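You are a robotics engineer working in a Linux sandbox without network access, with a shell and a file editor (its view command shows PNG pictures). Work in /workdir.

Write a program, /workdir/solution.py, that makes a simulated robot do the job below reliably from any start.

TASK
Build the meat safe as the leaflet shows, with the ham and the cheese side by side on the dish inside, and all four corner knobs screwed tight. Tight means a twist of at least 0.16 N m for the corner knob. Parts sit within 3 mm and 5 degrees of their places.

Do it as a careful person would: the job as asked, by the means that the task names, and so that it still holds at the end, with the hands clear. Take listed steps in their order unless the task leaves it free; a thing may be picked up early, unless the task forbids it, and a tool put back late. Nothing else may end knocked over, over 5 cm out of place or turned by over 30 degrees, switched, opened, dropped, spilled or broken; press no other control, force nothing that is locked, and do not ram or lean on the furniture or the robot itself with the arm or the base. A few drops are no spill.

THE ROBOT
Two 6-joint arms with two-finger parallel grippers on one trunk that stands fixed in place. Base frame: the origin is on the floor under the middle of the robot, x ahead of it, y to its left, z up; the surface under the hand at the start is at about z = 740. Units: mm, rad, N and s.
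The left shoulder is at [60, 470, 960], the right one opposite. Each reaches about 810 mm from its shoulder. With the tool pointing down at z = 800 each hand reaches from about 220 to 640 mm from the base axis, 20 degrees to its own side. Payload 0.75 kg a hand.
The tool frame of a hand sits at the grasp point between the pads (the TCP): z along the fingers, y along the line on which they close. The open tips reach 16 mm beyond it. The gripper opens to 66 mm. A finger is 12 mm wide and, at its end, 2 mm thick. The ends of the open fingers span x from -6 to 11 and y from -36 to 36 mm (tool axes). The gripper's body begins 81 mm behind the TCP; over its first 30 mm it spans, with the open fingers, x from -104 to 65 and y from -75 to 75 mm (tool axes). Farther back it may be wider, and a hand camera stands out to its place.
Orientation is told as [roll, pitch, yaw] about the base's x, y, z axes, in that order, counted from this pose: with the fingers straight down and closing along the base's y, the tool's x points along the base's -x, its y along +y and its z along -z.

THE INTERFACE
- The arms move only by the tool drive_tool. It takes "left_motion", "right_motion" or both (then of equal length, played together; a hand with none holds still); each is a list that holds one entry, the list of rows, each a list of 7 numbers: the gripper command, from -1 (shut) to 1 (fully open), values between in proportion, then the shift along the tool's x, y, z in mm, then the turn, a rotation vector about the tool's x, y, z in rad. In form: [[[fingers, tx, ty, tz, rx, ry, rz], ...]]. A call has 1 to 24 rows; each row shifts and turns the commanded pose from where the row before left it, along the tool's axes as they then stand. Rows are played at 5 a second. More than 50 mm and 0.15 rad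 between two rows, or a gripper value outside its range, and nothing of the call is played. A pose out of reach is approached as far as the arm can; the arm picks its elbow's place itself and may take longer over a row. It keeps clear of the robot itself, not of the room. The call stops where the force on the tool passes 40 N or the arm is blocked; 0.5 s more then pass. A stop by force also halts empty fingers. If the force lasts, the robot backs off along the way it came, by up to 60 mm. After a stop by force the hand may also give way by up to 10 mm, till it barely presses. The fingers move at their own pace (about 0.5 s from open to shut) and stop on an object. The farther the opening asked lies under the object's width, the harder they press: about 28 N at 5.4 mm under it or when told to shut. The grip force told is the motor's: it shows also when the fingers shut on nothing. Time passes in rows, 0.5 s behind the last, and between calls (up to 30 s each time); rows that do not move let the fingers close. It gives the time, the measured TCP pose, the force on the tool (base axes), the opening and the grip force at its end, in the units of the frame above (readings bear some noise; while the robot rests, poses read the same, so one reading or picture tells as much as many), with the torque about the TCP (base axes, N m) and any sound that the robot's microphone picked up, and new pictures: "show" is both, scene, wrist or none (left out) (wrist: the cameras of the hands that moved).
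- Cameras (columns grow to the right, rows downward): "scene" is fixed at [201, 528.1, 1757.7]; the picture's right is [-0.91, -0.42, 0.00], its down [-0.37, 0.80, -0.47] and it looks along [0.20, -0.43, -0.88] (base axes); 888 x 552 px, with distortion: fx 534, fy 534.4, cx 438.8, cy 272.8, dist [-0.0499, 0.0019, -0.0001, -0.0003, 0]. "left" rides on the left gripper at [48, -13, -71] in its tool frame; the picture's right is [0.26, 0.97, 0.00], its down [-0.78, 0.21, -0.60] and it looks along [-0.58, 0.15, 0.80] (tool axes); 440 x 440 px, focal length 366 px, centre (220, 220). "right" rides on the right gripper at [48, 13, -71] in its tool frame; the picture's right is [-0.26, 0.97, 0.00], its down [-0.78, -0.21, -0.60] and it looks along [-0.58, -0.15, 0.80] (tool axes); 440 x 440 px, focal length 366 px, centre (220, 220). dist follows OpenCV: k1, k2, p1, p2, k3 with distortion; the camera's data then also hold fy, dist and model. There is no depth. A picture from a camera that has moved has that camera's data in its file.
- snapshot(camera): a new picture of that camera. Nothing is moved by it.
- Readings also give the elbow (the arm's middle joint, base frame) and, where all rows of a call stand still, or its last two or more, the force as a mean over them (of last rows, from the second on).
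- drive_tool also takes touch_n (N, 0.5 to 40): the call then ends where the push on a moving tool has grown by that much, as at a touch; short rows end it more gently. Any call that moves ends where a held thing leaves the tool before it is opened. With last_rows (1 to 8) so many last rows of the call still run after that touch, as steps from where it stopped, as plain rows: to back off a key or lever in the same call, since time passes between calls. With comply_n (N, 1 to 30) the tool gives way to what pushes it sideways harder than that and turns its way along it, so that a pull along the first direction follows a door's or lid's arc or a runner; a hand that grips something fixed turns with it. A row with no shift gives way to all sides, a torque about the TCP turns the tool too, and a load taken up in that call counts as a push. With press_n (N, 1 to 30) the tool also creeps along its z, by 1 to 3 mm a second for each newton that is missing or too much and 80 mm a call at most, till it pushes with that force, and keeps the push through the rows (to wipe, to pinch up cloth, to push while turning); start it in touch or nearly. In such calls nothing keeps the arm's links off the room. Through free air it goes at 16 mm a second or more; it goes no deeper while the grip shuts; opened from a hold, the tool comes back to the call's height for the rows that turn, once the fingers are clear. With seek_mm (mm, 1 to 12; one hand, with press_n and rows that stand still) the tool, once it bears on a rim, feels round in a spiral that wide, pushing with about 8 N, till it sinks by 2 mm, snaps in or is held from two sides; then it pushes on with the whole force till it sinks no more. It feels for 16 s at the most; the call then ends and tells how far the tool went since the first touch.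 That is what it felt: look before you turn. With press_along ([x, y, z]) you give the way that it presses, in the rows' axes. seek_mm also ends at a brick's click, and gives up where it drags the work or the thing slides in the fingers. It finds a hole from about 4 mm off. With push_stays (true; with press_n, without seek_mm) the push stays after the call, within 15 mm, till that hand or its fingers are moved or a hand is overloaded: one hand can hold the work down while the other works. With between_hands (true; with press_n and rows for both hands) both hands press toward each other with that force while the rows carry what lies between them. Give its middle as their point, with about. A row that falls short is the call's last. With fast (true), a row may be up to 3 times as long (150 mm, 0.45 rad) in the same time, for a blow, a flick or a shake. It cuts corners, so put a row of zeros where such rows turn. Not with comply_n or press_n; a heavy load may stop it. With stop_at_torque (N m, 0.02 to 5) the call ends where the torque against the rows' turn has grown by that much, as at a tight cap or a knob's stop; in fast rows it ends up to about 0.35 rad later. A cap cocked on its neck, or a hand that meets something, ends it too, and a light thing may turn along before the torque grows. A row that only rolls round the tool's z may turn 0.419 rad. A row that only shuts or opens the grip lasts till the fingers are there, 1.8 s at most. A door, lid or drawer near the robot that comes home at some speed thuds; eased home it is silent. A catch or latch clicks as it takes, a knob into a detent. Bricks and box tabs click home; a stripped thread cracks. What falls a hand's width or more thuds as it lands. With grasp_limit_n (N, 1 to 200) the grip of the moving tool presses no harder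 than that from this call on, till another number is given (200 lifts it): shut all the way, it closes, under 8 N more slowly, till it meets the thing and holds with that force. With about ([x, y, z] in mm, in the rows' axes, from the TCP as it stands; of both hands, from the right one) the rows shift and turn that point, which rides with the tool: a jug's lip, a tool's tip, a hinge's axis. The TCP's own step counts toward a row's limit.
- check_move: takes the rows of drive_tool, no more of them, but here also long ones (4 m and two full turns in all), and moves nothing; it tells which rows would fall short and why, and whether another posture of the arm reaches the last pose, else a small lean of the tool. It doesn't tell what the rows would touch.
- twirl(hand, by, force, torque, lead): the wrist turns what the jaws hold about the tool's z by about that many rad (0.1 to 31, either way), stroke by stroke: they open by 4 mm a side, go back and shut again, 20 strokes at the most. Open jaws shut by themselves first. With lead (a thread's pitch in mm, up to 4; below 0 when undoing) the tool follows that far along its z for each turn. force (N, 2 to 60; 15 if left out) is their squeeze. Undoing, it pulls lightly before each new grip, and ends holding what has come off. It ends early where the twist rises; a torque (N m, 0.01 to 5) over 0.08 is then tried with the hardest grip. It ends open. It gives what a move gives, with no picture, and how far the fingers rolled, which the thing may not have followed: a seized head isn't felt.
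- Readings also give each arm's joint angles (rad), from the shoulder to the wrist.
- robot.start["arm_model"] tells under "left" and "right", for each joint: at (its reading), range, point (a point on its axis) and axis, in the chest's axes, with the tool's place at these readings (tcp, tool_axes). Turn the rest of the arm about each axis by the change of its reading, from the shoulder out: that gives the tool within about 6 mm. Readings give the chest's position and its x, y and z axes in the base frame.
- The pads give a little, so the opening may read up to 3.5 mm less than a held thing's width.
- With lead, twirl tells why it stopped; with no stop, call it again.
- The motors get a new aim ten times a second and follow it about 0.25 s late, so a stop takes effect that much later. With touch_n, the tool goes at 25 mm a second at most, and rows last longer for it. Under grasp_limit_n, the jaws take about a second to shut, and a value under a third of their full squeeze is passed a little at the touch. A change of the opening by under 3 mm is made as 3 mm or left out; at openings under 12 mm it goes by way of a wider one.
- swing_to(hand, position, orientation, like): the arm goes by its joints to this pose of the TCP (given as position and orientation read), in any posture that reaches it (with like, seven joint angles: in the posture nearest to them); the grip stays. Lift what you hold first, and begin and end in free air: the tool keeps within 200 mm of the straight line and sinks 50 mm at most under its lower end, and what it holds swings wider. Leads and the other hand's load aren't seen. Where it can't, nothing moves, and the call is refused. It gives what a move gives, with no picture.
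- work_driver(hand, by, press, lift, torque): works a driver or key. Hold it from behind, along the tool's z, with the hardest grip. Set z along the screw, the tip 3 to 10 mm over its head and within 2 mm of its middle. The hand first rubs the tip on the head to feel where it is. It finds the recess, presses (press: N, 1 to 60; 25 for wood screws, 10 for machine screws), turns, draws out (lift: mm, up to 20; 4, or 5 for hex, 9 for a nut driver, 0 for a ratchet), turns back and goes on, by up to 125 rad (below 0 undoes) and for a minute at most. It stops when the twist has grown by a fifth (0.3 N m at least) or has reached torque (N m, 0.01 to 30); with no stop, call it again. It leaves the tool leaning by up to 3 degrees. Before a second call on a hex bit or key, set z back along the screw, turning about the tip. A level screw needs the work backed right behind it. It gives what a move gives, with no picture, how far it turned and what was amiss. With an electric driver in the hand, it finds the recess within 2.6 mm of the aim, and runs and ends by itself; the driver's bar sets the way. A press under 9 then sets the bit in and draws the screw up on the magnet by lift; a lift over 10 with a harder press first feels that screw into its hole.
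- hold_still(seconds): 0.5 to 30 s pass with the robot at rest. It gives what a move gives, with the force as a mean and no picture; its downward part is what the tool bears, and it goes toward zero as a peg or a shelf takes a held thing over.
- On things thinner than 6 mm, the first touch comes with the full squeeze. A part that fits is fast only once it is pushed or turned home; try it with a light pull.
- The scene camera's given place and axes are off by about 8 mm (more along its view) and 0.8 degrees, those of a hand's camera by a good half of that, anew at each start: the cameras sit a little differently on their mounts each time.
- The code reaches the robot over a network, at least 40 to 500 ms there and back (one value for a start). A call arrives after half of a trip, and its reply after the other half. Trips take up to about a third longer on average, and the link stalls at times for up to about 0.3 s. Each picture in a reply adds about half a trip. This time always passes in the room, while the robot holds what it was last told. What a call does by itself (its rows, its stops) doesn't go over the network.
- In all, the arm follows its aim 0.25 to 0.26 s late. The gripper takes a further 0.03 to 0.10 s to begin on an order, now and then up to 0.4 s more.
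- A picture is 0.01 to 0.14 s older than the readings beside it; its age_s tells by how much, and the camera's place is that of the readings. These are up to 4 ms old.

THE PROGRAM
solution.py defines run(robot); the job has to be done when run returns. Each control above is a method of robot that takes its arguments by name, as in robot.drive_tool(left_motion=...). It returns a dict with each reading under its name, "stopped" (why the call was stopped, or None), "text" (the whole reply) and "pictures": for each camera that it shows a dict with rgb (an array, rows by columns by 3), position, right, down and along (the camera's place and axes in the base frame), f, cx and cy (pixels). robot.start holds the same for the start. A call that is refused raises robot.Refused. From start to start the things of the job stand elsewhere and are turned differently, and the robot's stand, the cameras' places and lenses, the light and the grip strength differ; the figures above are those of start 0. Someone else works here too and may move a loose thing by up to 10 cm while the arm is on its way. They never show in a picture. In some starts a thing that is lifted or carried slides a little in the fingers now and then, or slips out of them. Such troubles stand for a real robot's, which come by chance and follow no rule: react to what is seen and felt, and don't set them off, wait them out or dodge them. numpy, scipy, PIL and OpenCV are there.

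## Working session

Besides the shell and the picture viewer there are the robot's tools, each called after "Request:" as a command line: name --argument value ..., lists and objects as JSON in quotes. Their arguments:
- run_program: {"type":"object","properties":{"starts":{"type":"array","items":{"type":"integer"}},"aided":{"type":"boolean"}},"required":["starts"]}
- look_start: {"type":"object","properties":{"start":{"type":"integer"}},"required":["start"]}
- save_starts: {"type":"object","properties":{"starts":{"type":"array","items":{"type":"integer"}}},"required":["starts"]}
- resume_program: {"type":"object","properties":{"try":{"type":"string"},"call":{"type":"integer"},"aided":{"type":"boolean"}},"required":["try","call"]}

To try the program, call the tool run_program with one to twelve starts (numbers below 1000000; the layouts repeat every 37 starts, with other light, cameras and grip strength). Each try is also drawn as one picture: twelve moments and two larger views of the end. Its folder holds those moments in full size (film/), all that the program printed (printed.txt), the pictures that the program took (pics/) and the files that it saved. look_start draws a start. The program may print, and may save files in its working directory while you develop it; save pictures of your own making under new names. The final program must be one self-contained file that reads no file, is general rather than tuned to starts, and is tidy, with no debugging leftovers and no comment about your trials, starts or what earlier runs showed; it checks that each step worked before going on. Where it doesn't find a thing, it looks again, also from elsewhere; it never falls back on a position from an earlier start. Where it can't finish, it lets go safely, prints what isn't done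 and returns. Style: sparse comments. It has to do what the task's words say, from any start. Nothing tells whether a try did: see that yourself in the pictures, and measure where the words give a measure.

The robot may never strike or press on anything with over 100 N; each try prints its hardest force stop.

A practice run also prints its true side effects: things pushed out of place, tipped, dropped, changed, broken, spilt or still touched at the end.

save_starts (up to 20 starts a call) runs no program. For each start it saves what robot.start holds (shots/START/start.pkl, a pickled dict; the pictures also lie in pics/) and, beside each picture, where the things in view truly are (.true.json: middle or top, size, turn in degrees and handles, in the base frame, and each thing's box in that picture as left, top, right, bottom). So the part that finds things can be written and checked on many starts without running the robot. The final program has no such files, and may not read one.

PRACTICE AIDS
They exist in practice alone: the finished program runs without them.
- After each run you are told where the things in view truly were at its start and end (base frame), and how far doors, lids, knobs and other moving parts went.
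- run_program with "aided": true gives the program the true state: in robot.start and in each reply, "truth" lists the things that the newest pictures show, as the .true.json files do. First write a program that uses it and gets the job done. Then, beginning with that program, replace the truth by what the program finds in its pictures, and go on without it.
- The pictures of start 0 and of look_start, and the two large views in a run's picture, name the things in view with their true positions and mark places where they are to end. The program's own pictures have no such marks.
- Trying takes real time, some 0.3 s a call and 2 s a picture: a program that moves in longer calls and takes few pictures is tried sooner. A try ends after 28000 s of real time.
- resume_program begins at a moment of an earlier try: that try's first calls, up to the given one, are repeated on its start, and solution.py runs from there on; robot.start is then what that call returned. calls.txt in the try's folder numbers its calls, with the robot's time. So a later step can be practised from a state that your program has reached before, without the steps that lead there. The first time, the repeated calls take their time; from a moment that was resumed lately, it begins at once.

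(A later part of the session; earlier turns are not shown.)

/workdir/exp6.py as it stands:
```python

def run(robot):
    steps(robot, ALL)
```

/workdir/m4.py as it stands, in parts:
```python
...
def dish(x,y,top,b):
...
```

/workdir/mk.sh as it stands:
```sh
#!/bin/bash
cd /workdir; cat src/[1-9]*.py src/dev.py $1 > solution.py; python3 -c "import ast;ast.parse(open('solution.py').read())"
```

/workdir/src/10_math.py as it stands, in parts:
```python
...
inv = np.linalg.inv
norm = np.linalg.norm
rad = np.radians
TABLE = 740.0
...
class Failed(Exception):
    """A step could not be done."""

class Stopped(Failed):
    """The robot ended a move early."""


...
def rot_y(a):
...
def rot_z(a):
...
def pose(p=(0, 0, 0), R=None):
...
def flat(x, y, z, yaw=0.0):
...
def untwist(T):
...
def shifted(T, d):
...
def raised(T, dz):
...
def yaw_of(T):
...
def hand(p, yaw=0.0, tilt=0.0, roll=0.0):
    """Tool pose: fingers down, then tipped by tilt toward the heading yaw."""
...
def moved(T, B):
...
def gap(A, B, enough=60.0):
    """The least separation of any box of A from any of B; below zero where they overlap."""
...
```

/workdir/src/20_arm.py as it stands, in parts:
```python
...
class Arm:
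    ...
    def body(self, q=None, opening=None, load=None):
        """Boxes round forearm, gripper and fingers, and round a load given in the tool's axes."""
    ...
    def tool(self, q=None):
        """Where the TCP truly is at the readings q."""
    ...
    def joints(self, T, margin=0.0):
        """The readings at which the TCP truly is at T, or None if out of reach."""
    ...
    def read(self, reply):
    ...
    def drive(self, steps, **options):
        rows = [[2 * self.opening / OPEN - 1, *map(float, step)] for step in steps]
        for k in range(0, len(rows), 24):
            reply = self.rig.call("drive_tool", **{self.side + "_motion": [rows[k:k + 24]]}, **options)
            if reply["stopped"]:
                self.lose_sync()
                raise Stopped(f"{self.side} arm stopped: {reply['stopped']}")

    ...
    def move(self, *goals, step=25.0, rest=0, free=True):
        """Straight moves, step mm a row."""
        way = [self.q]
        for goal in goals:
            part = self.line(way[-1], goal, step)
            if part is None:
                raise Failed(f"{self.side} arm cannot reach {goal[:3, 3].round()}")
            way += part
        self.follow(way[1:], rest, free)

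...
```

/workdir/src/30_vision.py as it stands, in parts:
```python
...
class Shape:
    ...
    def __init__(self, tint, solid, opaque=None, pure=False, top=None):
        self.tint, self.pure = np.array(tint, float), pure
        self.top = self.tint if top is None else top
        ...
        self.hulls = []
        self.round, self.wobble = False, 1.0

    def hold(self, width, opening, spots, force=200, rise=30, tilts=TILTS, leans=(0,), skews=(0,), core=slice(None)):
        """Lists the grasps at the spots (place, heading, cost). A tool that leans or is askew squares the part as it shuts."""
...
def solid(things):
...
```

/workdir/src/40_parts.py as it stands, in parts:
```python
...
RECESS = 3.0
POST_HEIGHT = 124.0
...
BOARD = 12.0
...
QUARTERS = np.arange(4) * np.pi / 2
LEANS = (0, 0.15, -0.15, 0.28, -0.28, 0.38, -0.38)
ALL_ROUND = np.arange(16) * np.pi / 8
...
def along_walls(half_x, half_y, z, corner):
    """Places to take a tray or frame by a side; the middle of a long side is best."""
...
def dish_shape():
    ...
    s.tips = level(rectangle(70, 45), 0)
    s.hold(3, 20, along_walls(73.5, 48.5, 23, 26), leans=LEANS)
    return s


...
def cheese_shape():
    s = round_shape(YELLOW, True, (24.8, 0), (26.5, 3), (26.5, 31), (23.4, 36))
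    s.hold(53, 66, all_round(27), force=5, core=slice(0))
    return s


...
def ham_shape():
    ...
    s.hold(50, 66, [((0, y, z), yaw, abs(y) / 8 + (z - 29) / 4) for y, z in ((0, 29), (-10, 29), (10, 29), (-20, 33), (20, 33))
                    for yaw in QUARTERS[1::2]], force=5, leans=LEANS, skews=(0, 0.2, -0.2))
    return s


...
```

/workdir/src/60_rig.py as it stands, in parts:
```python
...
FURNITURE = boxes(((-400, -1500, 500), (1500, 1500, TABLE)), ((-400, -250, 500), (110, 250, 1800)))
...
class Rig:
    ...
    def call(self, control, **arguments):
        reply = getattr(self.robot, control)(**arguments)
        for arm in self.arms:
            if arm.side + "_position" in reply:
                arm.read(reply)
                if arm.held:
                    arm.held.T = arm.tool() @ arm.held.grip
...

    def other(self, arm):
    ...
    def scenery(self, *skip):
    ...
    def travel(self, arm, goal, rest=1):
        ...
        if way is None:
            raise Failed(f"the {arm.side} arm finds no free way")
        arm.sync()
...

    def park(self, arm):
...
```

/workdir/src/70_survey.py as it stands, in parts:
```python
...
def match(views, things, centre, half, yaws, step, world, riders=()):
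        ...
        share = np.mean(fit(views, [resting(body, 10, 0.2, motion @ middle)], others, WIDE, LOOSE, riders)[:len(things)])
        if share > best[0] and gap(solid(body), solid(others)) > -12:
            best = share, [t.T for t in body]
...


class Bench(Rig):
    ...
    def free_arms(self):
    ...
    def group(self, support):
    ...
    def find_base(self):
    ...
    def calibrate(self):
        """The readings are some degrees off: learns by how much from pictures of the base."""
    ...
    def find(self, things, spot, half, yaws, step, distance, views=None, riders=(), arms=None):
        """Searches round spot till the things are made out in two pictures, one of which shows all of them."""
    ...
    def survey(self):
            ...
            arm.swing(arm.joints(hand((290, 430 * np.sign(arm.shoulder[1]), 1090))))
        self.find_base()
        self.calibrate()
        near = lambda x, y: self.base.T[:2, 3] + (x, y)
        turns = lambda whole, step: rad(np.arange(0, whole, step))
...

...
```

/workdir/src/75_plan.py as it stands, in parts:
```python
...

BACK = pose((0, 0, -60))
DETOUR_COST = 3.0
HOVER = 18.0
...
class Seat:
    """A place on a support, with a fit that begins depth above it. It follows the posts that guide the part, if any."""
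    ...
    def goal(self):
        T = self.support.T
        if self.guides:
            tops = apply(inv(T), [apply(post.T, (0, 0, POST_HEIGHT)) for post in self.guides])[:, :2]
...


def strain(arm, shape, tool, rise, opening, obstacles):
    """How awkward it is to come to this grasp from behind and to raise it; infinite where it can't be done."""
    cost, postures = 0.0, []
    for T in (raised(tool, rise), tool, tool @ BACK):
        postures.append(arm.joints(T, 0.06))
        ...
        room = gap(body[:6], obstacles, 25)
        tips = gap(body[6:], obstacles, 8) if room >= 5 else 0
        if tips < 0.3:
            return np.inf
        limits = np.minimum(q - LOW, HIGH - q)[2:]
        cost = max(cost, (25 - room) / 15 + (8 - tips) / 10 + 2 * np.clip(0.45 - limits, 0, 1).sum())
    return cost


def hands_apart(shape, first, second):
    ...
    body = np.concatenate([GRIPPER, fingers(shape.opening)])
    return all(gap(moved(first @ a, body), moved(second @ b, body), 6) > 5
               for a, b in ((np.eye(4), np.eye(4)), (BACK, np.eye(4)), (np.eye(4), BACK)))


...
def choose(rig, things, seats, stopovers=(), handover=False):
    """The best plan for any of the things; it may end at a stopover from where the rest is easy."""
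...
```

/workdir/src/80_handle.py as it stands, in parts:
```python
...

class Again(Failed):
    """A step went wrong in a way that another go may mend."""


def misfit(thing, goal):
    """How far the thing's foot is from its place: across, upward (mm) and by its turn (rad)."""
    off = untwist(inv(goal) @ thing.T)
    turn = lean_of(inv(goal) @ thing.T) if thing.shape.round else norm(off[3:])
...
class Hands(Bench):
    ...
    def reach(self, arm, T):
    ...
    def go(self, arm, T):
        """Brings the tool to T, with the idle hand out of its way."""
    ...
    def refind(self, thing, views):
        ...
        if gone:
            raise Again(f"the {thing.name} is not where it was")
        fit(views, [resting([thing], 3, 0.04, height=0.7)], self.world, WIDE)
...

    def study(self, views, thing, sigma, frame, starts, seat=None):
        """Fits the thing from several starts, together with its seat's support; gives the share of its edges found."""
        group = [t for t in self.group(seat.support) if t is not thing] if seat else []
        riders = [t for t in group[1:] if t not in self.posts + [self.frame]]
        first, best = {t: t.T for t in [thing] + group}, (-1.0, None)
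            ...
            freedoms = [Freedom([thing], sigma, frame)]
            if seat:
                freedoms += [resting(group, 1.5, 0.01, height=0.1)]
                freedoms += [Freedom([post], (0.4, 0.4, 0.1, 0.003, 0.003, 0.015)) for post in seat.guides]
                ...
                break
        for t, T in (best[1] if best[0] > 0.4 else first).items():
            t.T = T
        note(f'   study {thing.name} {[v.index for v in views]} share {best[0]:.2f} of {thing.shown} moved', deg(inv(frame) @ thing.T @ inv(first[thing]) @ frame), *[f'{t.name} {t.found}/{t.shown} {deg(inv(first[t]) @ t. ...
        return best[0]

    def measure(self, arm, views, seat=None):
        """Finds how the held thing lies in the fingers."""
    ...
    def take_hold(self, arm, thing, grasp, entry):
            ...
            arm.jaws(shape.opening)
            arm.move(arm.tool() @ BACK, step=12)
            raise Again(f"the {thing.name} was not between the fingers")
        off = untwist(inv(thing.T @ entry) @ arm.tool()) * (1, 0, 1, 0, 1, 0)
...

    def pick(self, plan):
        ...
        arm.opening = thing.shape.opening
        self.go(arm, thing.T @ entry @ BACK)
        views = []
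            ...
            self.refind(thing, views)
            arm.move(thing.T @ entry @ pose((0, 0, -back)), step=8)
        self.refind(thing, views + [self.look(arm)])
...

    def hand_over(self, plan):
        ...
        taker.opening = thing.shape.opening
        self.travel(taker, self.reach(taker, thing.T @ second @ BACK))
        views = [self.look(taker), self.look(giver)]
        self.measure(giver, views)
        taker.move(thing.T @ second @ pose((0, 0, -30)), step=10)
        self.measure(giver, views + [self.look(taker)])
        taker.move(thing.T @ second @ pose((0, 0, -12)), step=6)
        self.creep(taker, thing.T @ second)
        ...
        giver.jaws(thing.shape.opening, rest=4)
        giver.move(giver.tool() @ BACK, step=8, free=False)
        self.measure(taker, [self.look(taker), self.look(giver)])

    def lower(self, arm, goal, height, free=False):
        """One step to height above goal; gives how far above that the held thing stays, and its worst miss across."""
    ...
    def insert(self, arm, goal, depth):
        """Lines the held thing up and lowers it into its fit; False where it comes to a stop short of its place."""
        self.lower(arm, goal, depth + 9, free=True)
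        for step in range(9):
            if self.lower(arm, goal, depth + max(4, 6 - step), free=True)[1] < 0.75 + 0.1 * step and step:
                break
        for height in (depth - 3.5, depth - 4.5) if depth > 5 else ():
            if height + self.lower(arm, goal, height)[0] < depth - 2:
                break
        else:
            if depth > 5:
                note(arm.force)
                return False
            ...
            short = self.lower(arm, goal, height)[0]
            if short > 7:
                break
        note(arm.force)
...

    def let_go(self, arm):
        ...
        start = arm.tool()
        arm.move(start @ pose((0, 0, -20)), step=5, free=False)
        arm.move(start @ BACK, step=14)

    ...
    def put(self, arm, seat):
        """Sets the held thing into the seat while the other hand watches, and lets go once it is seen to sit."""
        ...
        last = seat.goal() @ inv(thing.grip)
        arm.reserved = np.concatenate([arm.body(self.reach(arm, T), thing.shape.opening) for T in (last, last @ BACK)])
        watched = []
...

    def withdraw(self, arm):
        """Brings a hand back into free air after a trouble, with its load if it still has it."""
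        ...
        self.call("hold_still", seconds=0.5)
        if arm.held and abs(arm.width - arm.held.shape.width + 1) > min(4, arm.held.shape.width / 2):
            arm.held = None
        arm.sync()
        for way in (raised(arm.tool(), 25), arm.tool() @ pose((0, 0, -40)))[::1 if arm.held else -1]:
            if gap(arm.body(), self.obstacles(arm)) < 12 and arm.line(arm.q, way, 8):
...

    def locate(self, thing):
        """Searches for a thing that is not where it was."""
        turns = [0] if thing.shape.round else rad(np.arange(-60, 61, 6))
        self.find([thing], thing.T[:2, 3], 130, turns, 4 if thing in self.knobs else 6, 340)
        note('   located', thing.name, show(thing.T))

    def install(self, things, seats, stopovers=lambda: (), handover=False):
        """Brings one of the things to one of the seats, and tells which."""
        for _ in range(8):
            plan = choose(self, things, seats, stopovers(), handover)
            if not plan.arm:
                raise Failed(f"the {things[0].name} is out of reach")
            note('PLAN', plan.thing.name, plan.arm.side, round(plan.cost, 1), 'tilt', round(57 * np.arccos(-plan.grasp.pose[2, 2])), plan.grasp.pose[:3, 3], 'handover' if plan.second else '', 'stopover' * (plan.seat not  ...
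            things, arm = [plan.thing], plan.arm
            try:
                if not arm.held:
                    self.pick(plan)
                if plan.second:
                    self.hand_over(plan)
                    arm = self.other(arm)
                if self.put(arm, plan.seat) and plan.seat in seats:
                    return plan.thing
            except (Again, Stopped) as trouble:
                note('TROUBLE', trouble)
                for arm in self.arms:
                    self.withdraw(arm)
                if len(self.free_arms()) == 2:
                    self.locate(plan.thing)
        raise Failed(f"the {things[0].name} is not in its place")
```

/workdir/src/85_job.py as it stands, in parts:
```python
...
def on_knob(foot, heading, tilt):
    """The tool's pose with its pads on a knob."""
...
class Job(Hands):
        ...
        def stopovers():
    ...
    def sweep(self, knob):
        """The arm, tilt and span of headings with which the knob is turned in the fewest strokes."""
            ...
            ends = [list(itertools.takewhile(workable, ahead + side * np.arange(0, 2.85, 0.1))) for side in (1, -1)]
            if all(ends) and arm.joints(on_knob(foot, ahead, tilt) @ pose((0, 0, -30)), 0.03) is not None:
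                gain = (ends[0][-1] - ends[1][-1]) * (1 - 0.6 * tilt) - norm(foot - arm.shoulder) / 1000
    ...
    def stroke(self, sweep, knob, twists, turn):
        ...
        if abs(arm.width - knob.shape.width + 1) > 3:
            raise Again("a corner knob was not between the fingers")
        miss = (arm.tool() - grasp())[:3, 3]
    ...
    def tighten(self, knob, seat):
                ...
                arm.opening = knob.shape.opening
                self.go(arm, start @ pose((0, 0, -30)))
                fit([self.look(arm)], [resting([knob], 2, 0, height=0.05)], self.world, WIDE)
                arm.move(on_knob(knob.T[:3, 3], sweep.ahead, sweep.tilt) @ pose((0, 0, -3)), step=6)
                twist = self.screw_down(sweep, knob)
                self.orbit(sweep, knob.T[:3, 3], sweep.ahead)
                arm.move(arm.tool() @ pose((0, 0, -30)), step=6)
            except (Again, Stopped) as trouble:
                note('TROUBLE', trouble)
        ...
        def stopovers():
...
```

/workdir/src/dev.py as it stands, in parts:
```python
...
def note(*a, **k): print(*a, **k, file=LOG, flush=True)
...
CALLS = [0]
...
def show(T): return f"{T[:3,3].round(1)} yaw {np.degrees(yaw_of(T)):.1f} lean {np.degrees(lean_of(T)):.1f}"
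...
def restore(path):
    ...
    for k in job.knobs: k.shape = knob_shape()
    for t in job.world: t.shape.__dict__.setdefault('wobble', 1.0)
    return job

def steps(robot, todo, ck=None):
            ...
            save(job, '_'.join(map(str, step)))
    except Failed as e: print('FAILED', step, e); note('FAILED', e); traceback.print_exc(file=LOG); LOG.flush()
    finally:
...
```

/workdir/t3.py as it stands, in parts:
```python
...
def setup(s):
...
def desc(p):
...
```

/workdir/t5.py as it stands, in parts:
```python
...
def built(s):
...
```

```bash
cd /workdir; python3 - <<'E'
def sub(f,*pairs):
    s=open(f).read()
    for a,b in pairs:
        assert a in s,(f,a)
        s=s.replace(a,b)
    open(f,'w').write(s)
sub('src/75_plan.py',
('BACK = pose((0, 0, -60))\n',''),
('''def strain(''','''def behind(tool, distance=60.0):
    """The tool drawn back in the plane of its fingers, but never much less steeply than 60 degrees."""
    tilt = np.arctan2(tool[2, 0], -tool[2, 2])
    return tool @ pose(rot_y(np.clip(tilt, -0.55, 0.55) - tilt) @ (0, 0, -distance))


def strain('''),
('tool, tool @ BACK):','tool, behind(tool)):'),
('''    return all(gap(moved(first @ a, body), moved(second @ b, body), 6) > 5
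               for a, b in ((np.eye(4), np.eye(4)), (BACK, np.eye(4)), (np.eye(4), BACK)))''',
'''    return all(gap(moved(a, body), moved(b, body), 6) > 5
               for a, b in ((first, second), (behind(first), second), (first, behind(second))))'''))
sub('src/80_handle.py',
('arm.move(arm.tool() @ BACK, step=12)','arm.move(behind(arm.tool()), step=12)'),
('self.go(arm, thing.T @ entry @ BACK)','self.go(arm, behind(thing.T @ entry))'),
('arm.move(thing.T @ entry @ pose((0, 0, -back)), step=8)','arm.move(behind(thing.T @ entry, back), step=8)'),
('self.reach(taker, thing.T @ second @ BACK)','self.reach(taker, behind(thing.T @ second))'),
('thing.T @ second @ pose((0, 0, -30))','behind(thing.T @ second, 30)'),
('thing.T @ second @ pose((0, 0, -12))','behind(thing.T @ second, 12)'),
('giver.tool() @ BACK','behind(giver.tool())'),
('start @ pose((0, 0, -20))','behind(start, 20)'),
('start @ BACK','behind(start)'),
('(last, last @ BACK)','(last, behind(last))'),
('arm.tool() @ pose((0, 0, -40))','behind(arm.tool(), 40)'))
sub('src/85_job.py',
('on_knob(foot, ahead, tilt) @ pose((0, 0, -30))','behind(on_knob(foot, ahead, tilt), 30)'),
('start @ pose((0, 0, -30))','behind(start, 30)'),
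('on_knob(knob.T[:3, 3], sweep.ahead, sweep.tilt) @ pose((0, 0, -3))','behind(on_knob(knob.T[:3, 3], sweep.ahead, sweep.tilt), 3)'),
('arm.tool() @ pose((0, 0, -30))','behind(arm.tool(), 30)'))
E
python3 -c "
from off import *
T=hand((0,0,0),0.3,0.9); print(behind(T)[:3,3], behind(hand((0,0,0),0.3,-0.9))[:3,3], behind(hand((0,0,0),0,0.3))[:3,3])"
python3 d2.py "[2,15,26,32,21]" & python3 t3.py "[0,2,6,7,15,17,21,26,31,32]"; wait
```

```text
[-29.96  -9.27  51.15] [29.96  9.27 51.15] [-17.73   0.    57.32]
2 r+46 2.9 l0.00/5.6 |r+11 0.5 r0.00/5.6 |r+34 1.9 l0.00/5.6 |r+11 0.6 r0.00/5.6 |--NONE--lid[1059, 700]y100 2s
 0 [375.  69.] l+20 2.3|r+29L 7.1+l+00 0.7|r+11 0.2 3s
 2 [369.  53.] l+11 1.1|r+11L 6.3+l+00 0.5|r+20 0.3 2s
 6 [367.  94.] l+00 0.7|r+40 5.6+l+00 0.7|r+20 0.2 4s
 7 [401.  52.] l+11 1.9|r+34L 6.3|r+20 0.2 1s
15 r+11 4.3+l+11 0.5 l0.00/5.6 |r+20 0.7 r0.30/2.2 |r+40 2.0 l0.00/5.6 |r+00 0.3 r0.00/5.6 |--NONE--lid[1075, 736]y-113 19s
15 [413.  53.] l+11L 3.0|r-40 7.4+l+11 0.6|r+20 0.2 3s
17 [431. 105.] l+29 2.2|--NONE--ham[788, 740]y16|r+29 0.6 3s
26 r+11 4.2+l+00 0.2 l0.00/5.6 |r+20 0.9 r0.45/2.0 |r+46 2.6 l0.00/5.6 |r+11 0.6 r0.00/5.6 |r+40 1.7 9s
21 [380.  57.] l+29 1.8|r+40L 6.4+l+11 0.6|r+11 0.1 4s
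32 r+52 3.7 l0.15/2.8 |r+20 0.7 r0.30/2.2 |r+34 1.3 l0.00/5.6 |r+00 0.2 r0.00/5.6 |r+34 1.1 8s
26 [379.  90.] l+00 0.7|r+29L 5.9+l+00 0.7|r+46 2.9 3s
31 [461.  71.] --NONE--dish[678, 805]y-92|--NONE--ham[853, 724]y6|r+29 0.6 3s
32 [431.  19.] r+20L 5.2|r+29L 4.5|r+20 0.2 1s
21 r+00 4.2+l+11 0.7 l0.00/5.6 |r+11 0.5 r0.00/5.6 |r+40 2.1 l0.00/5.6 |r+11 0.6 r0.00/5.6 |r+34 1.2 12s
```

```bash
cd /workdir; cat > d5.py <<'E'
from t5 import *
import collections
for s in (2,15):
    j=built(s)
    for k,p in zip(j.knobs,j.posts): k.T=p.T@flat(0,0,136); k.on=j.base; j.world.append(k)
    obs=j.scenery(j.lid); sh=j.lid.shape
    seats=[Seat(j.base, flat(0, 0, POST_HEIGHT + BOARD, a), 6.0, j.posts) for a in QUARTERS[::2]]
    P=[(g,strain(j.right,sh,j.lid.T@g.entry,sh.rise,sh.opening,obs),min(strain(j.right,sh,x.goal()@g.pose,24,30,obs) for x in seats)) for g in sh.grasps]
    d=lambda g:(round(np.degrees(np.arccos(-g.pose[2,2]))),round(np.degrees(yaw_of(g.pose@flat(0,0,0,np.pi/2)))))
    print(s,'pick',sorted(set(d(g) for g,a,b in P if a<99))); print('place',sorted(set(d(g) for g,a,b in P if b<99)))
    print(sorted(set(d(g)[0] for g,a,b in P)))
E
python3 d5.py | cut -c1-1500
```

```text
2 pick [(34, -169), (34, -23), (34, -11), (34, 0), (34, 11), (34, 23), (34, 169), (40, -169), (40, -158), (40, -23), (40, -11), (40, 0), (40, 11), (40, 23), (40, 158), (40, 169), (46, -34), (46, -23), (46, -11), (46, 11), (46, 23), (46, 34), (52, -34), (52, -23), (52, 23), (52, 34)]
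place [(20, -158), (20, -146), (20, -135), (20, -124), (20, -113), (20, -101), (20, -90), (20, -79), (20, -68), (20, 23), (20, 34), (20, 45), (20, 56), (20, 67), (20, 79), (20, 90), (20, 101), (20, 113), (29, -146), (29, -135), (29, -124), (29, -113), (29, -101), (29, -90), (29, -79), (29, -68), (29, -56), (29, 34), (29, 45), (29, 56), (29, 67), (29, 79), (29, 90), (29, 101), (29, 113), (29, 124), (34, -135), (34, -124), (34, -113), (34, -101), (34, -90), (34, -79), (34, -68), (34, -56), (34, -45), (34, 45), (34, 56), (34, 67), (34, 79), (34, 90), (34, 101), (34, 113), (34, 124), (34, 135), (40, -135), (40, -124), (40, -113), (40, -101), (40, -90), (40, -79), (40, -68), (40, -56), (40, -45), (40, 45), (40, 56), (40, 67), (40, 79), (40, 90), (40, 101), (40, 113), (40, 124), (40, 135), (46, -124), (46, -113), (46, -101), (46, -90), (46, -79), (46, -68), (46, -56), (46, -45), (46, 56), (46, 67), (46, 79), (46, 90), (46, 101), (46, 113), (46, 124), (46, 135), (52, -90), (52, -79), (52, 90), (52, 101)]
[0, 11, 20, 29, 34, 40, 46, 52]
15 pick [(52, -158), (52, -135)]
place [(20, -135), (20, -124), (20, -113), (20, -101), (20, 45), (20, 56), (20, 67), (20, 79), (29, -158), (29, -146), (29, -135), (29, -124), (29, -113), (29, -101), (29, -90), (29, -79), (29, 23), (29, 34), (29, 45), (29, 56), (29, 67), (29, 79), (29, 90), (29, 101), (34, -169), (34, -158), (34, -146), (34, -135), (34, -124), (34, -113), (34, -101), (34, -90), (34, -79), (34, -68), (34, 11), (34, 23), (34, 34), (34, 45), (34, 56), (34, 67), (34, 79), (34, 90), (34, 101), (34, 113), (40, -158), (40, -146), (40, -135), (40, -124), (40, -113), (40, -101), (40, -90), (40, -79), (40, -68), (40, 23), (40, 34), (40, 45), (40, 56), (40, 67), (40, 79), (40, 90), (40, 101), (40, 113), (46, -146), (46, -135), (46, -124), (46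, -113), (46, -101), (46, -90), (46, -79), (46, -68), (46, -56), (46, 34), (46, 45), (46, 56), (46, 67), (46, 79), (46, 90), (46, 101), (46, 113), (46, 124), (52, -101), (52, -90), (52, -79), (52, 79), (52, 90), (52, 101)]
[0, 11, 20, 29, 34, 40, 46, 52]
```

View /workdir/v/s.png

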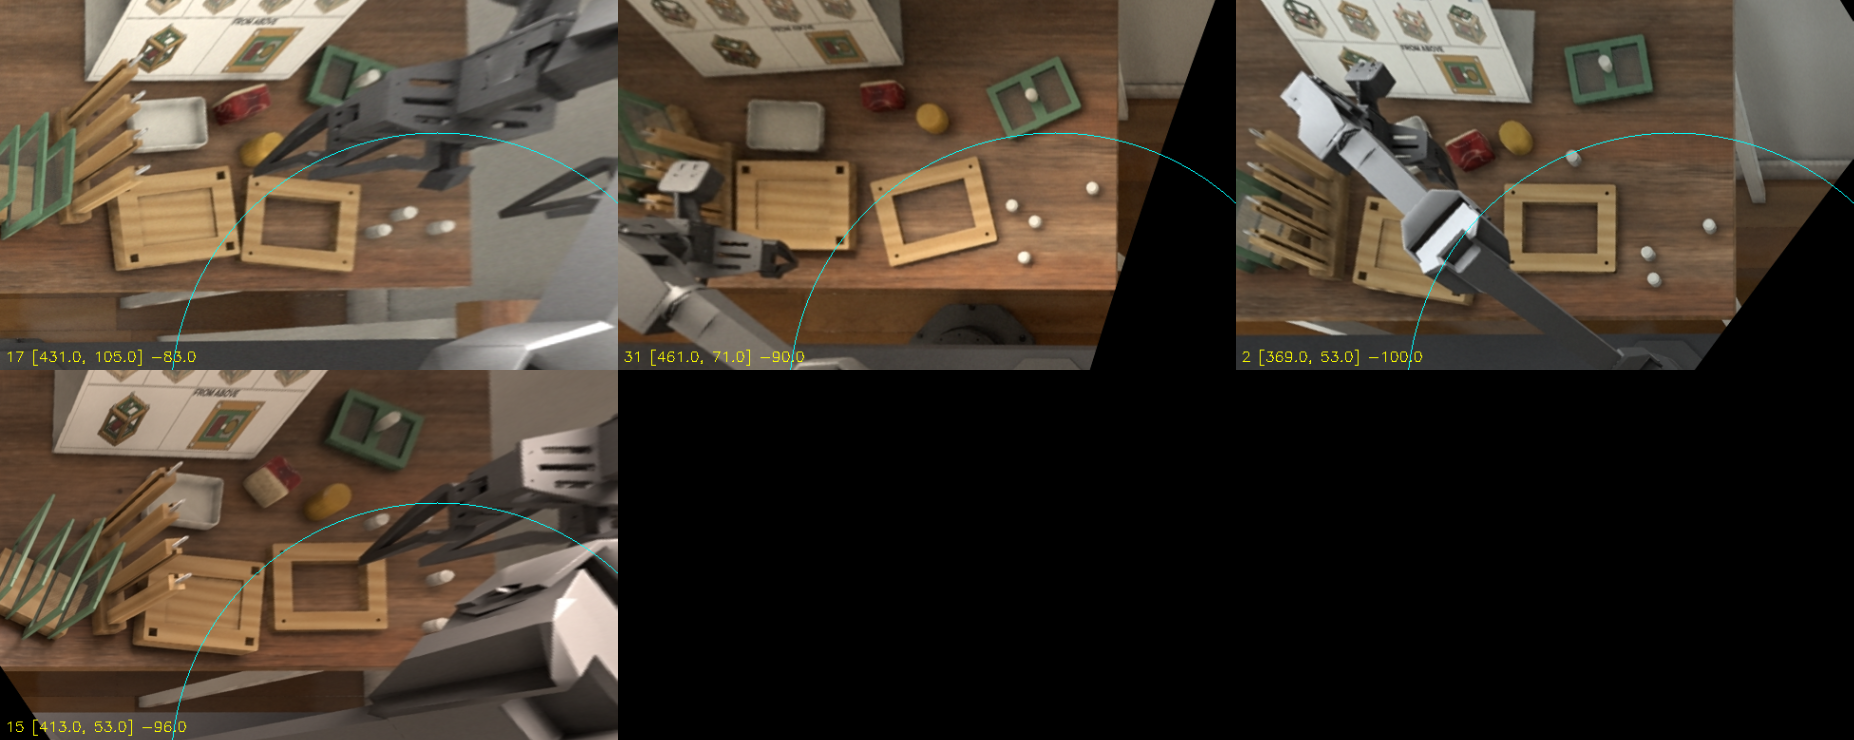

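```bash
cd /workdir; cat > d5.py <<'E'
from t3 import *
def tryit(j,th,label):
    obs=j.scenery(th); sh=th.shape; out=[]
    for g in sh.grasps:
        for arm in j.arms:
            c=strain(arm,sh,th.T@g.entry,sh.rise,sh.opening,obs)
            if c<99:
                v=untwist(inv(g.pose)@g.entry); w=g.entry[:3,:3]@inv(g.pose[:3,:3]); r=Rotation.from_matrix(w).as_rotvec()
                out.append((round(c+g.cost,1),arm.side[0],round(np.degrees(np.arccos(-g.pose[2,2]))),g.pose[:3,3].round().tolist(),'lean',round(norm(r[:2]),2),'skew',round(r[2],2)))
    print(label,len(sh.grasps),len(out)); [print('   ',o) for o in sorted(out)[:6]]
for s in (17,31):
    j=setup(s); j.dish.T=j.base.T@flat(0,0,-3)
    j.ham.shape.hold(50, 66, [((0, y, z), yaw, abs(y) / 8 + (z - 29) / 4) for y, z in ((0, 29), (-10, 29), (10, 29), (-20, 33), (20, 33),(-28,35),(28,35),(-34,37),(34,37))
                    for yaw in QUARTERS[1::2]], force=5, tilts=(.5,.6,.7,.8,.9,1.0),leans=LEANS+(.5,-.5), skews=(0, 0.2, -0.2,.35,-.35,.5,-.5))
    tryit(j,j.ham,s)
j=setup(31)
j.dish.shape.hold(3, 26, along_walls(73.5, 48.5, 23, 26), leans=(0,.28,-.28),skews=(0,.3,-.3,.55,-.55))
tryit(j,j.dish,'dish')
E
time python3 d5.py | sed 's/np.float64//g'
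```

```text
17 3082 0
31 3082 3
    ((9.8), 'r', 29, [0.0, -20.0, 33.0], 'lean', (0.5), 'skew', (-0.2))
    ((11.2), 'r', 29, [0.0, -28.0, 35.0], 'lean', (0.5), 'skew', (-0.2))
    ((12.5), 'r', 29, [0.0, -34.0, 37.0], 'lean', (0.5), 'skew', (-0.2))
dish 4192 0
real	0m24.055s
user	0m24.061s
sys	0m0.136s
```

```bash
cd /workdir; cat > d5.py <<'E'
from t3 import *
j=setup(31); T0=j.dish.T
print(T0[:3,3],[p.T[:3,3] for p in j.posts])
seats=[Seat(j.base, flat(0, 0, -RECESS, a), RECESS) for a in QUARTERS[::2]]
for dx,dy,da in [(0,0,0),(-30,0,0),(0,-30,0),(-30,-30,0),(0,-60,0),(-30,-60,0),(0,0,.4),(0,0,-.4),(-15,-30,.3),(-15,-30,-.3)]:
    j.dish.T=shifted(T0,(dx,dy,0))@flat(0,0,0,da)
    obs=j.scenery(j.dish); sh=j.dish.shape
    n=sum(strain(j.left,sh,j.dish.T@g.entry,sh.rise,sh.opening,obs)<99 for g in sh.grasps)
    n0=sum(strain(j.left,sh,j.dish.T@g.entry,sh.rise,sh.opening,FURNITURE)<99 for g in sh.grasps)
    p=choose(j,[j.dish],seats)
    print(dx,dy,da,'gap',round(gap(solid([j.dish]),solid([j.base,j.ham,j.post_rack]))),n,n0,desc(p),p.grasp.pose[:3,3] if p.arm else '')
E
python3 d5.py
```

```text
[628. 100. 740.] [array([385., 228., 762.]), array([445., 228., 762.]), array([505., 228., 762.]), array([565., 228., 762.])]
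0 0 0 gap 24 0 377 --NONE-- 
-30 0 0 gap -6 0 458 --NONE-- 
0 -30 0 gap 24 1 321 l+11L 3.3 [-23.75 -48.5   23.  ]
-30 -30 0 gap -6 0 407 --NONE-- 
0 -60 0 gap 24 14 247 r+29L 5.8 [ 73.5  -11.25  23.  ]
-30 -60 0 gap -6 24 349 r+20L 4.7 [ 73.5 -22.5  23. ]
0 0 0.4 gap 4 4 431 l+20 2.2 [  0.  -48.5  23. ]
0 0 -0.4 gap 0 4 347 l+29 3.9 [ 73.5  -11.25  23.  ]
-15 -30 0.3 gap -6 4 411 --NONE-- 
-15 -30 -0.3 gap -10 0 289 --NONE-- 
```

```bash
cd /workdir; cat > d5.py <<'E'
from t3 import *
j=setup(31); sh=j.dish.shape; arm=j.left; out=[]
parts=dict(posts=solid(j.posts),base=solid([j.base]),leaf=j.keep_out,panels=solid(j.panels),table=FURNITURE,rack=solid([j.post_rack]))
seats=[Seat(j.base, flat(0, 0, -RECESS, a), RECESS) for a in QUARTERS[::2]]
obs=j.scenery(j.dish)
for g in sh.grasps:
    T=j.dish.T@g.entry
    if strain(arm,sh,T,sh.rise,sh.opening,FURNITURE)<99:
        qs=[arm.joints(x) for x in (raised(T,30),T,behind(T))]
        r={k:[round(min(gap(arm.body(q,20)[i:i+1],v) for q in qs)) for i in range(6)] for k,v in parts.items()}
        w=min(r,key=lambda k:min(r[k]))
        pl=min(strain(arm,sh,s.goal()@g.pose,21,11,obs) for s in seats)
        out.append((min(r[w]),w,r[w],g.pose[:3,3].round().tolist(),round(np.degrees(np.arccos(-g.pose[2,2]))),round(g.cost,1),round(pl,1)))
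for o in sorted(out,reverse=True)[:14]: print(o)
E
python3 d5.py | sed 's/np.float64//g'
```

```text
(31, 'base', [60, 31, 44, 60, 60, 60], [0.0, -48.0, 23.0], 0, (1.4), (0.4))
(30, 'base', [60, 30, 32, 60, 52, 60], [24.0, -48.0, 23.0], 11, (1.9), (0.5))
(26, 'base', [60, 26, 40, 60, 57, 60], [24.0, -48.0, 23.0], 0, (2.4), (0.4))
(26, 'base', [60, 26, 40, 60, 57, 60], [24.0, -48.0, 23.0], 0, (2.4), (0.4))
(23, 'base', [60, 23, 40, 60, 57, 60], [0.0, -48.0, 23.0], 0, (1.9), (0.4))
(22, 'base', [60, 22, 28, 60, 48, 60], [48.0, -48.0, 23.0], 11, (3.8), (0.5))
(22, 'base', [60, 22, 28, 60, 48, 60], [24.0, -48.0, 23.0], 11, (2.4), (0.5))
(21, 'posts', [45, 60, 21, 60, 37, 53], [-24.0, -48.0, 23.0], 0, (1.9), (0.4))
(21, 'posts', [45, 60, 21, 60, 36, 52], [-24.0, -48.0, 23.0], 0, (2.4), (0.4))
(21, 'base', [60, 25, 21, 60, 43, 60], [48.0, -48.0, 23.0], 20, (3.5), (0.6))
(21, 'base', [60, 21, 46, 45, 46, 60], [48.0, -48.0, 23.0], 11, (4.1), (0.5))
(21, 'base', [60, 21, 46, 45, 46, 60], [-24.0, -48.0, 23.0], 11, (2.7), (0.5))
(19, 'posts', [30, 56, 19, 60, 29, 45], [24.0, -48.0, 23.0], 20, (2.1), (0.6))
(19, 'posts', [27, 57, 19, 60, 32, 48], [24.0, -48.0, 23.0], 20, (1.5), (0.6))
```

```bash
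cd /workdir; cat >> d5.py <<'E'
print()
out=[]
for g in sh.grasps:
    T=j.dish.T@g.entry
    if strain(arm,sh,T,sh.rise,sh.opening,FURNITURE)<99:
        qs=[arm.joints(x) for x in (raised(T,30),T,behind(T))]
        if min(gap(arm.body(q,20)[:6],obs) for q in qs)>5:
            w=g.entry[:3,:3]@inv(g.pose[:3,:3]); r=Rotation.from_matrix(w).as_rotvec()
            out.append(([round(gap(arm.body(qs[1],o)[6:],obs),1) for o in (20,16,14)],g.pose[:3,3].round().tolist(),round(np.degrees(np.arccos(-g.pose[2,2]))),round(norm(r),2),round(g.cost,1)))
for o in sorted(out,reverse=True)[:14]: print(o)
E
python3 d5.py | sed 's/np.float64//g' | tail -15
```

```text
([(0.1), (2.1), (3.1)], [0.0, -48.0, 23.0], 11, (0.15), (0.8))
([(-0.6), (1.3), (1.6)], [24.0, -48.0, 23.0], 20, (0.15), (1.5))
([(-1.2), (0.8), (1.6)], [-48.0, -48.0, 23.0], 11, (0.28), (3.6))
([(-2.1), (-0.1), (0.9)], [-24.0, -48.0, 23.0], 0, (0.28), (1.9))
([(-2.5), (-0.5), (0.5)], [0.0, -48.0, 23.0], 11, (0.28), (1.5))
([(-2.6), (-2.3), (-2.1)], [48.0, -48.0, 23.0], 29, (0.15), (3.1))
([(-2.9), (-0.9), (0.1)], [0.0, -48.0, 23.0], 0, (0.28), (1.4))
([(-2.9), (-0.9), (0.1)], [0.0, -48.0, 23.0], 0, (0.28), (1.4))
([(-3.2), (-1.4), (-1.2)], [24.0, -48.0, 23.0], 20, (0.28), (2.1))
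([(-3.3), (-1.3), (-0.3)], [24.0, -48.0, 23.0], 11, (0.28), (1.9))
([(-3.3), (-1.3), (-0.9)], [-48.0, -48.0, 23.0], 11, (0.38), (4.1))
([(-4.0), (-2.0), (-1.0)], [-24.0, -48.0, 23.0], 11, (0.38), (2.7))
([(-4.0), (-2.0), (-1.2)], [48.0, -48.0, 23.0], 20, (0.28), (3.5))
([(-4.3), (-2.3), (-1.3)], [-24.0, -48.0, 23.0], 0, (0.38), (2.4))
```

```bash
cd /workdir; cp -r src src_bak3; cat > sub.py <<'E'
def sub(f,*pairs):
    s=open(f).read()
    for a,b in pairs:
        assert a in s,(f,a)
        s=s.replace(a,b)
    open(f,'w').write(s)
def between(f,a,b,new):
    s=open(f).read(); i=s.index(a); j=s.index(b,i) if b else len(s)
    open(f,'w').write(s[:i]+new+s[j:])
E
python3 - <<'E'
from sub import *
sub('src/10_math.py',
('''class Stopped(Failed):
    """The robot ended a move early."""
''','''class Again(Failed):
    """A step went wrong in a way that another go may mend; lost is a thing that has to be looked for."""

    def __init__(self, what, lost=None):
        super().__init__(what)
        self.lost = lost
'''))
sub('src/20_arm.py',
('raise Stopped(','raise Again('),
('''raise Failed(f"{self.side} arm cannot reach''','''raise Again(f"the {self.side} arm cannot reach'''))
sub('src/60_rig.py',
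('''        reply = getattr(self.robot, control)(**arguments)
''','''        try:
            reply = getattr(self.robot, control)(**arguments)
        except self.robot.Refused as refusal:
            raise Again(f"{control} was refused: {refusal}") from None
'''),
('''raise Failed(f"the {arm.side} arm finds no free way")''','''raise Again(f"the {arm.side} arm finds no free way")'''))
sub('src/40_parts.py',
('s.hold(3, 20, along_walls','s.hold(3, 18, along_walls'),
('''force=5, core=slice(0))
''','''force=5, core=slice(0))
    s.wobble = 0.25
'''),
('''skews=(0, 0.2, -0.2))
''','''skews=(0, 0.2, -0.2))
    s.wobble = 0.4
'''))
sub('src/75_plan.py',
('''        T = self.support.T
''','''        T = self.support.T if self.support else np.eye(4)
'''),
('''        tips = gap(body[6:], obstacles, 8) if room >= 5 else 0
        if tips < 0.3:''','''        tips = gap(body[6:], obstacles, 8) if room >= 5 else -np.inf
        if tips < -2:'''),
('''(8 - tips) / 10 + 2 *''','''(8 - tips) / 10 + 10 * (tips < 0.3) + 2 *'''))
sub('src/80_handle.py',
('''class Again(Failed):
    """A step went wrong in a way that another go may mend."""


''',''),
('''raise Again(f"the {thing.name} is not where it was")''','''raise Again(f"the {thing.name} is not where it was", thing)'''),
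('''raise Again(f"the {thing.name} was not between the fingers")''','''raise Again(f"the {thing.name} was not between the fingers", thing)'''),
('''        group = [t for t in self.group(seat.support) if t is not thing] if seat else []
''','''        group = [t for t in self.group(seat.support) if t is not thing] if seat and seat.support else []
'''),
('''            if seat:
                freedoms +=''','''            if group:
                freedoms +='''),
('''        for t, T in (best[1] if best[0] > 0.4 else first).items():
            t.T = T
''','''        found, shown = sum(t.found for t in group), sum(t.shown for t in group)
        there = shown < 60 or found > 0.3 * shown
        for t, T in (best[1] if best[0] > 0.4 and there else first).items():
            t.T = T
'''),
('''        return best[0]

    def measure''','''        if not there:
            raise Again(f"the {seat.support.name} is not where it was", seat.support)
        return best[0]

    def measure'''),
('''        self.lower(arm, goal, depth + 9, free=True)
        for step in range(9):
            if self.lower(arm, goal, depth + max(4, 6 - step), free=True)[1] < 0.75 + 0.1 * step and step:
                break
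''','''        self.lower(arm, goal, depth + 9, free=True)
        blocked = 0
        for step in range(9):
            short, across = self.lower(arm, goal, depth + max(4, 6 - step), free=not blocked)
            blocked = (blocked + 1) * (short > 2.5)
            if blocked == 3:
                return False
            if step and across < 0.75 + 0.1 * step:
                break
'''),
('''            if short > 7:
                break''','''            if short > 7 or height + short < 0.8:
                break'''),
('''        if arm.held and abs(arm.width - arm.held.shape.width + 1) > min(4, arm.held.shape.width / 2):
            arm.held = None
''','''        if arm.held and abs(arm.width - arm.held.shape.width + 1) > min(4, arm.held.shape.width / 2):
            thing, arm.held = arm.held, None
            thing.T = flat(*thing.T[:2, 3], TABLE + thing.shape.foot, yaw_of(thing.T))
'''))
between('src/80_handle.py','    def locate(self',None,'''    def locate(self, thing):
        """Searches for a thing that is not where it was, and for all that stands on it."""
        turns = [0] if thing.shape.round else rad(np.arange(-60, 61, 6))
        seen = [self.frame] if self.frame.on is thing else [thing]
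        riders = [t for t in self.group(thing) if t not in seen]
        self.find(seen, seen[0].T[:2, 3], 130, turns, 4 if thing in self.knobs else 6, 340, riders=riders)
        note('   located', thing.name, show(thing.T))

    def clearings(self, thing):
        """Free places on the table on the way from the thing to the nearer shoulder."""
        way = min((arm.shoulder - thing.T[:3, 3] for arm in self.arms), key=norm)
        ahead, others = np.arctan2(way[1], way[0]), solid(t for t in self.world if t is not thing)
        places = [flat(*thing.T[:2, 3] + far * rot_z(ahead + aside)[:2, 0], TABLE + thing.shape.foot, yaw)
                  for far in (50, 110, 170) for aside in (0, 0.7, -0.7) for yaw in ALL_ROUND[::2]]
        return [Seat(None, T) for T in places if T[0, 3] > self.base.T[0, 3] and gap(moved(T, thing.shape.solid), others) > 15]

    def install(self, things, seats, stopovers=lambda: (), handover=False):
        """Brings one of the things to one of the seats, and tells which."""
        for _ in range(10):
            plan = choose(self, things, seats, stopovers(), handover)
            if not plan.arm and things[0].on is None:
                plan = choose(self, things[:1], seats, self.clearings(things[0]))
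            if not plan.arm:
                raise Failed(f"the {things[0].name} is out of reach")
            note('PLAN', plan.thing.name, plan.arm.side, round(plan.cost, 1), 'tilt', round(57 * np.arccos(-plan.grasp.pose[2, 2])), plan.grasp.pose[:3, 3], 'lean' * (not np.allclose(plan.grasp.pose, plan.grasp.pose if plan.grasp.entry is None else plan.grasp.entry)), 'handover' if plan.second else '', 'stopover' * (plan.seat not in seats), 'call', CALLS[0])
            thing, arm = plan.thing, plan.arm
            things = [thing]
            try:
                if not arm.held:
                    self.pick(plan)
                if plan.second:
                    self.hand_over(plan)
                    arm = self.other(arm)
                if self.put(arm, plan.seat) and plan.seat in seats:
                    return thing
            except Again as trouble:
                note('TROUBLE', trouble)
                for arm in self.arms:
                    self.withdraw(arm)
                if trouble.lost or len(self.free_arms()) == 2:
                    self.locate(trouble.lost or thing)
        raise Failed(f"the {things[0].name} is not in its place")
''')
sub('src/30_vision.py',
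('''        self.round, self.wobble = False, 1.0
''','''        self.round, self.wobble = False, 1.0
        self.foot = (solid[:, 2, 4] - solid[:, 2, 3]).max()
'''))
sub('src/85_job.py',('except (Again, Stopped) as trouble','except Again as trouble'))
sub('src/dev.py',("for t in job.world: t.shape.__dict__.setdefault('wobble', 1.0)","""for t in job.world:
        t.shape.__dict__.setdefault('wobble', 1.0); t.shape.foot = (t.shape.solid[:, 2, 4] - t.shape.solid[:, 2, 3]).max()"""),
("""    except Failed as e: print""","""        for arm in job.arms: job.park(arm)
        print('DONE calls', CALLS[0])
    except Failed as e: print"""))
E
grep -n "Stopped" src/*; python3 t3.py "[31]"; ./mk.sh exp6.py
```

```text
31 [461.  71.] l+11L 2.7|--NONE--ham[853, 724]y6|r+29 0.6 2s
```

```bash
cd /workdir; python3 - <<'E'
from sub import *
between('src/80_handle.py','    def locate(self','    def clearings','''    def locate(self, thing):
        """Searches for a thing that is not where it was, together with what it stands on or bears."""
        group = self.group(thing.on or thing)
        seen = group if group[0] is not self.base else [self.frame] if self.frame in group else [self.base]
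        turns, step = [0] if thing.shape.round else rad(np.arange(-60, 61, 6)), 4 if thing in self.knobs else 6
        centre = np.mean([t.T[:2, 3] for t in seen], axis=0)
        views = self.find(seen, centre, 130, rad(np.arange(-30, 31, 5)) if len(group) > 1 else turns, step, 340,
                          riders=[t for t in group if t not in seen])
        if thing not in seen + [self.base]:
            self.find([thing], thing.T[:2, 3], 25, turns, step, 250, views)
        note('   located', thing.name, show(thing.T))

''')
sub('src/80_handle.py',
('''                if trouble.lost or len(self.free_arms()) == 2:
                    self.locate(trouble.lost or thing)
''','''                if all(arm.held is not (trouble.lost or thing) for arm in self.arms):
                    self.locate(trouble.lost or thing)
'''))
sub('src/70_survey.py',
('''gap(solid(body), solid(others)) > -12''','''gap(solid(body), solid(t for t in others if t is not body[0].on)) > -12'''),
('''        self.find_base()
        self.calibrate()
''','''        for left in (2, 1, 0):
            try:
                self.find_base()
                self.calibrate()
                break
            except Failed:
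                if not left:
                    raise
'''))
E
./mk.sh exp6.py
```

```text
(no output)
```

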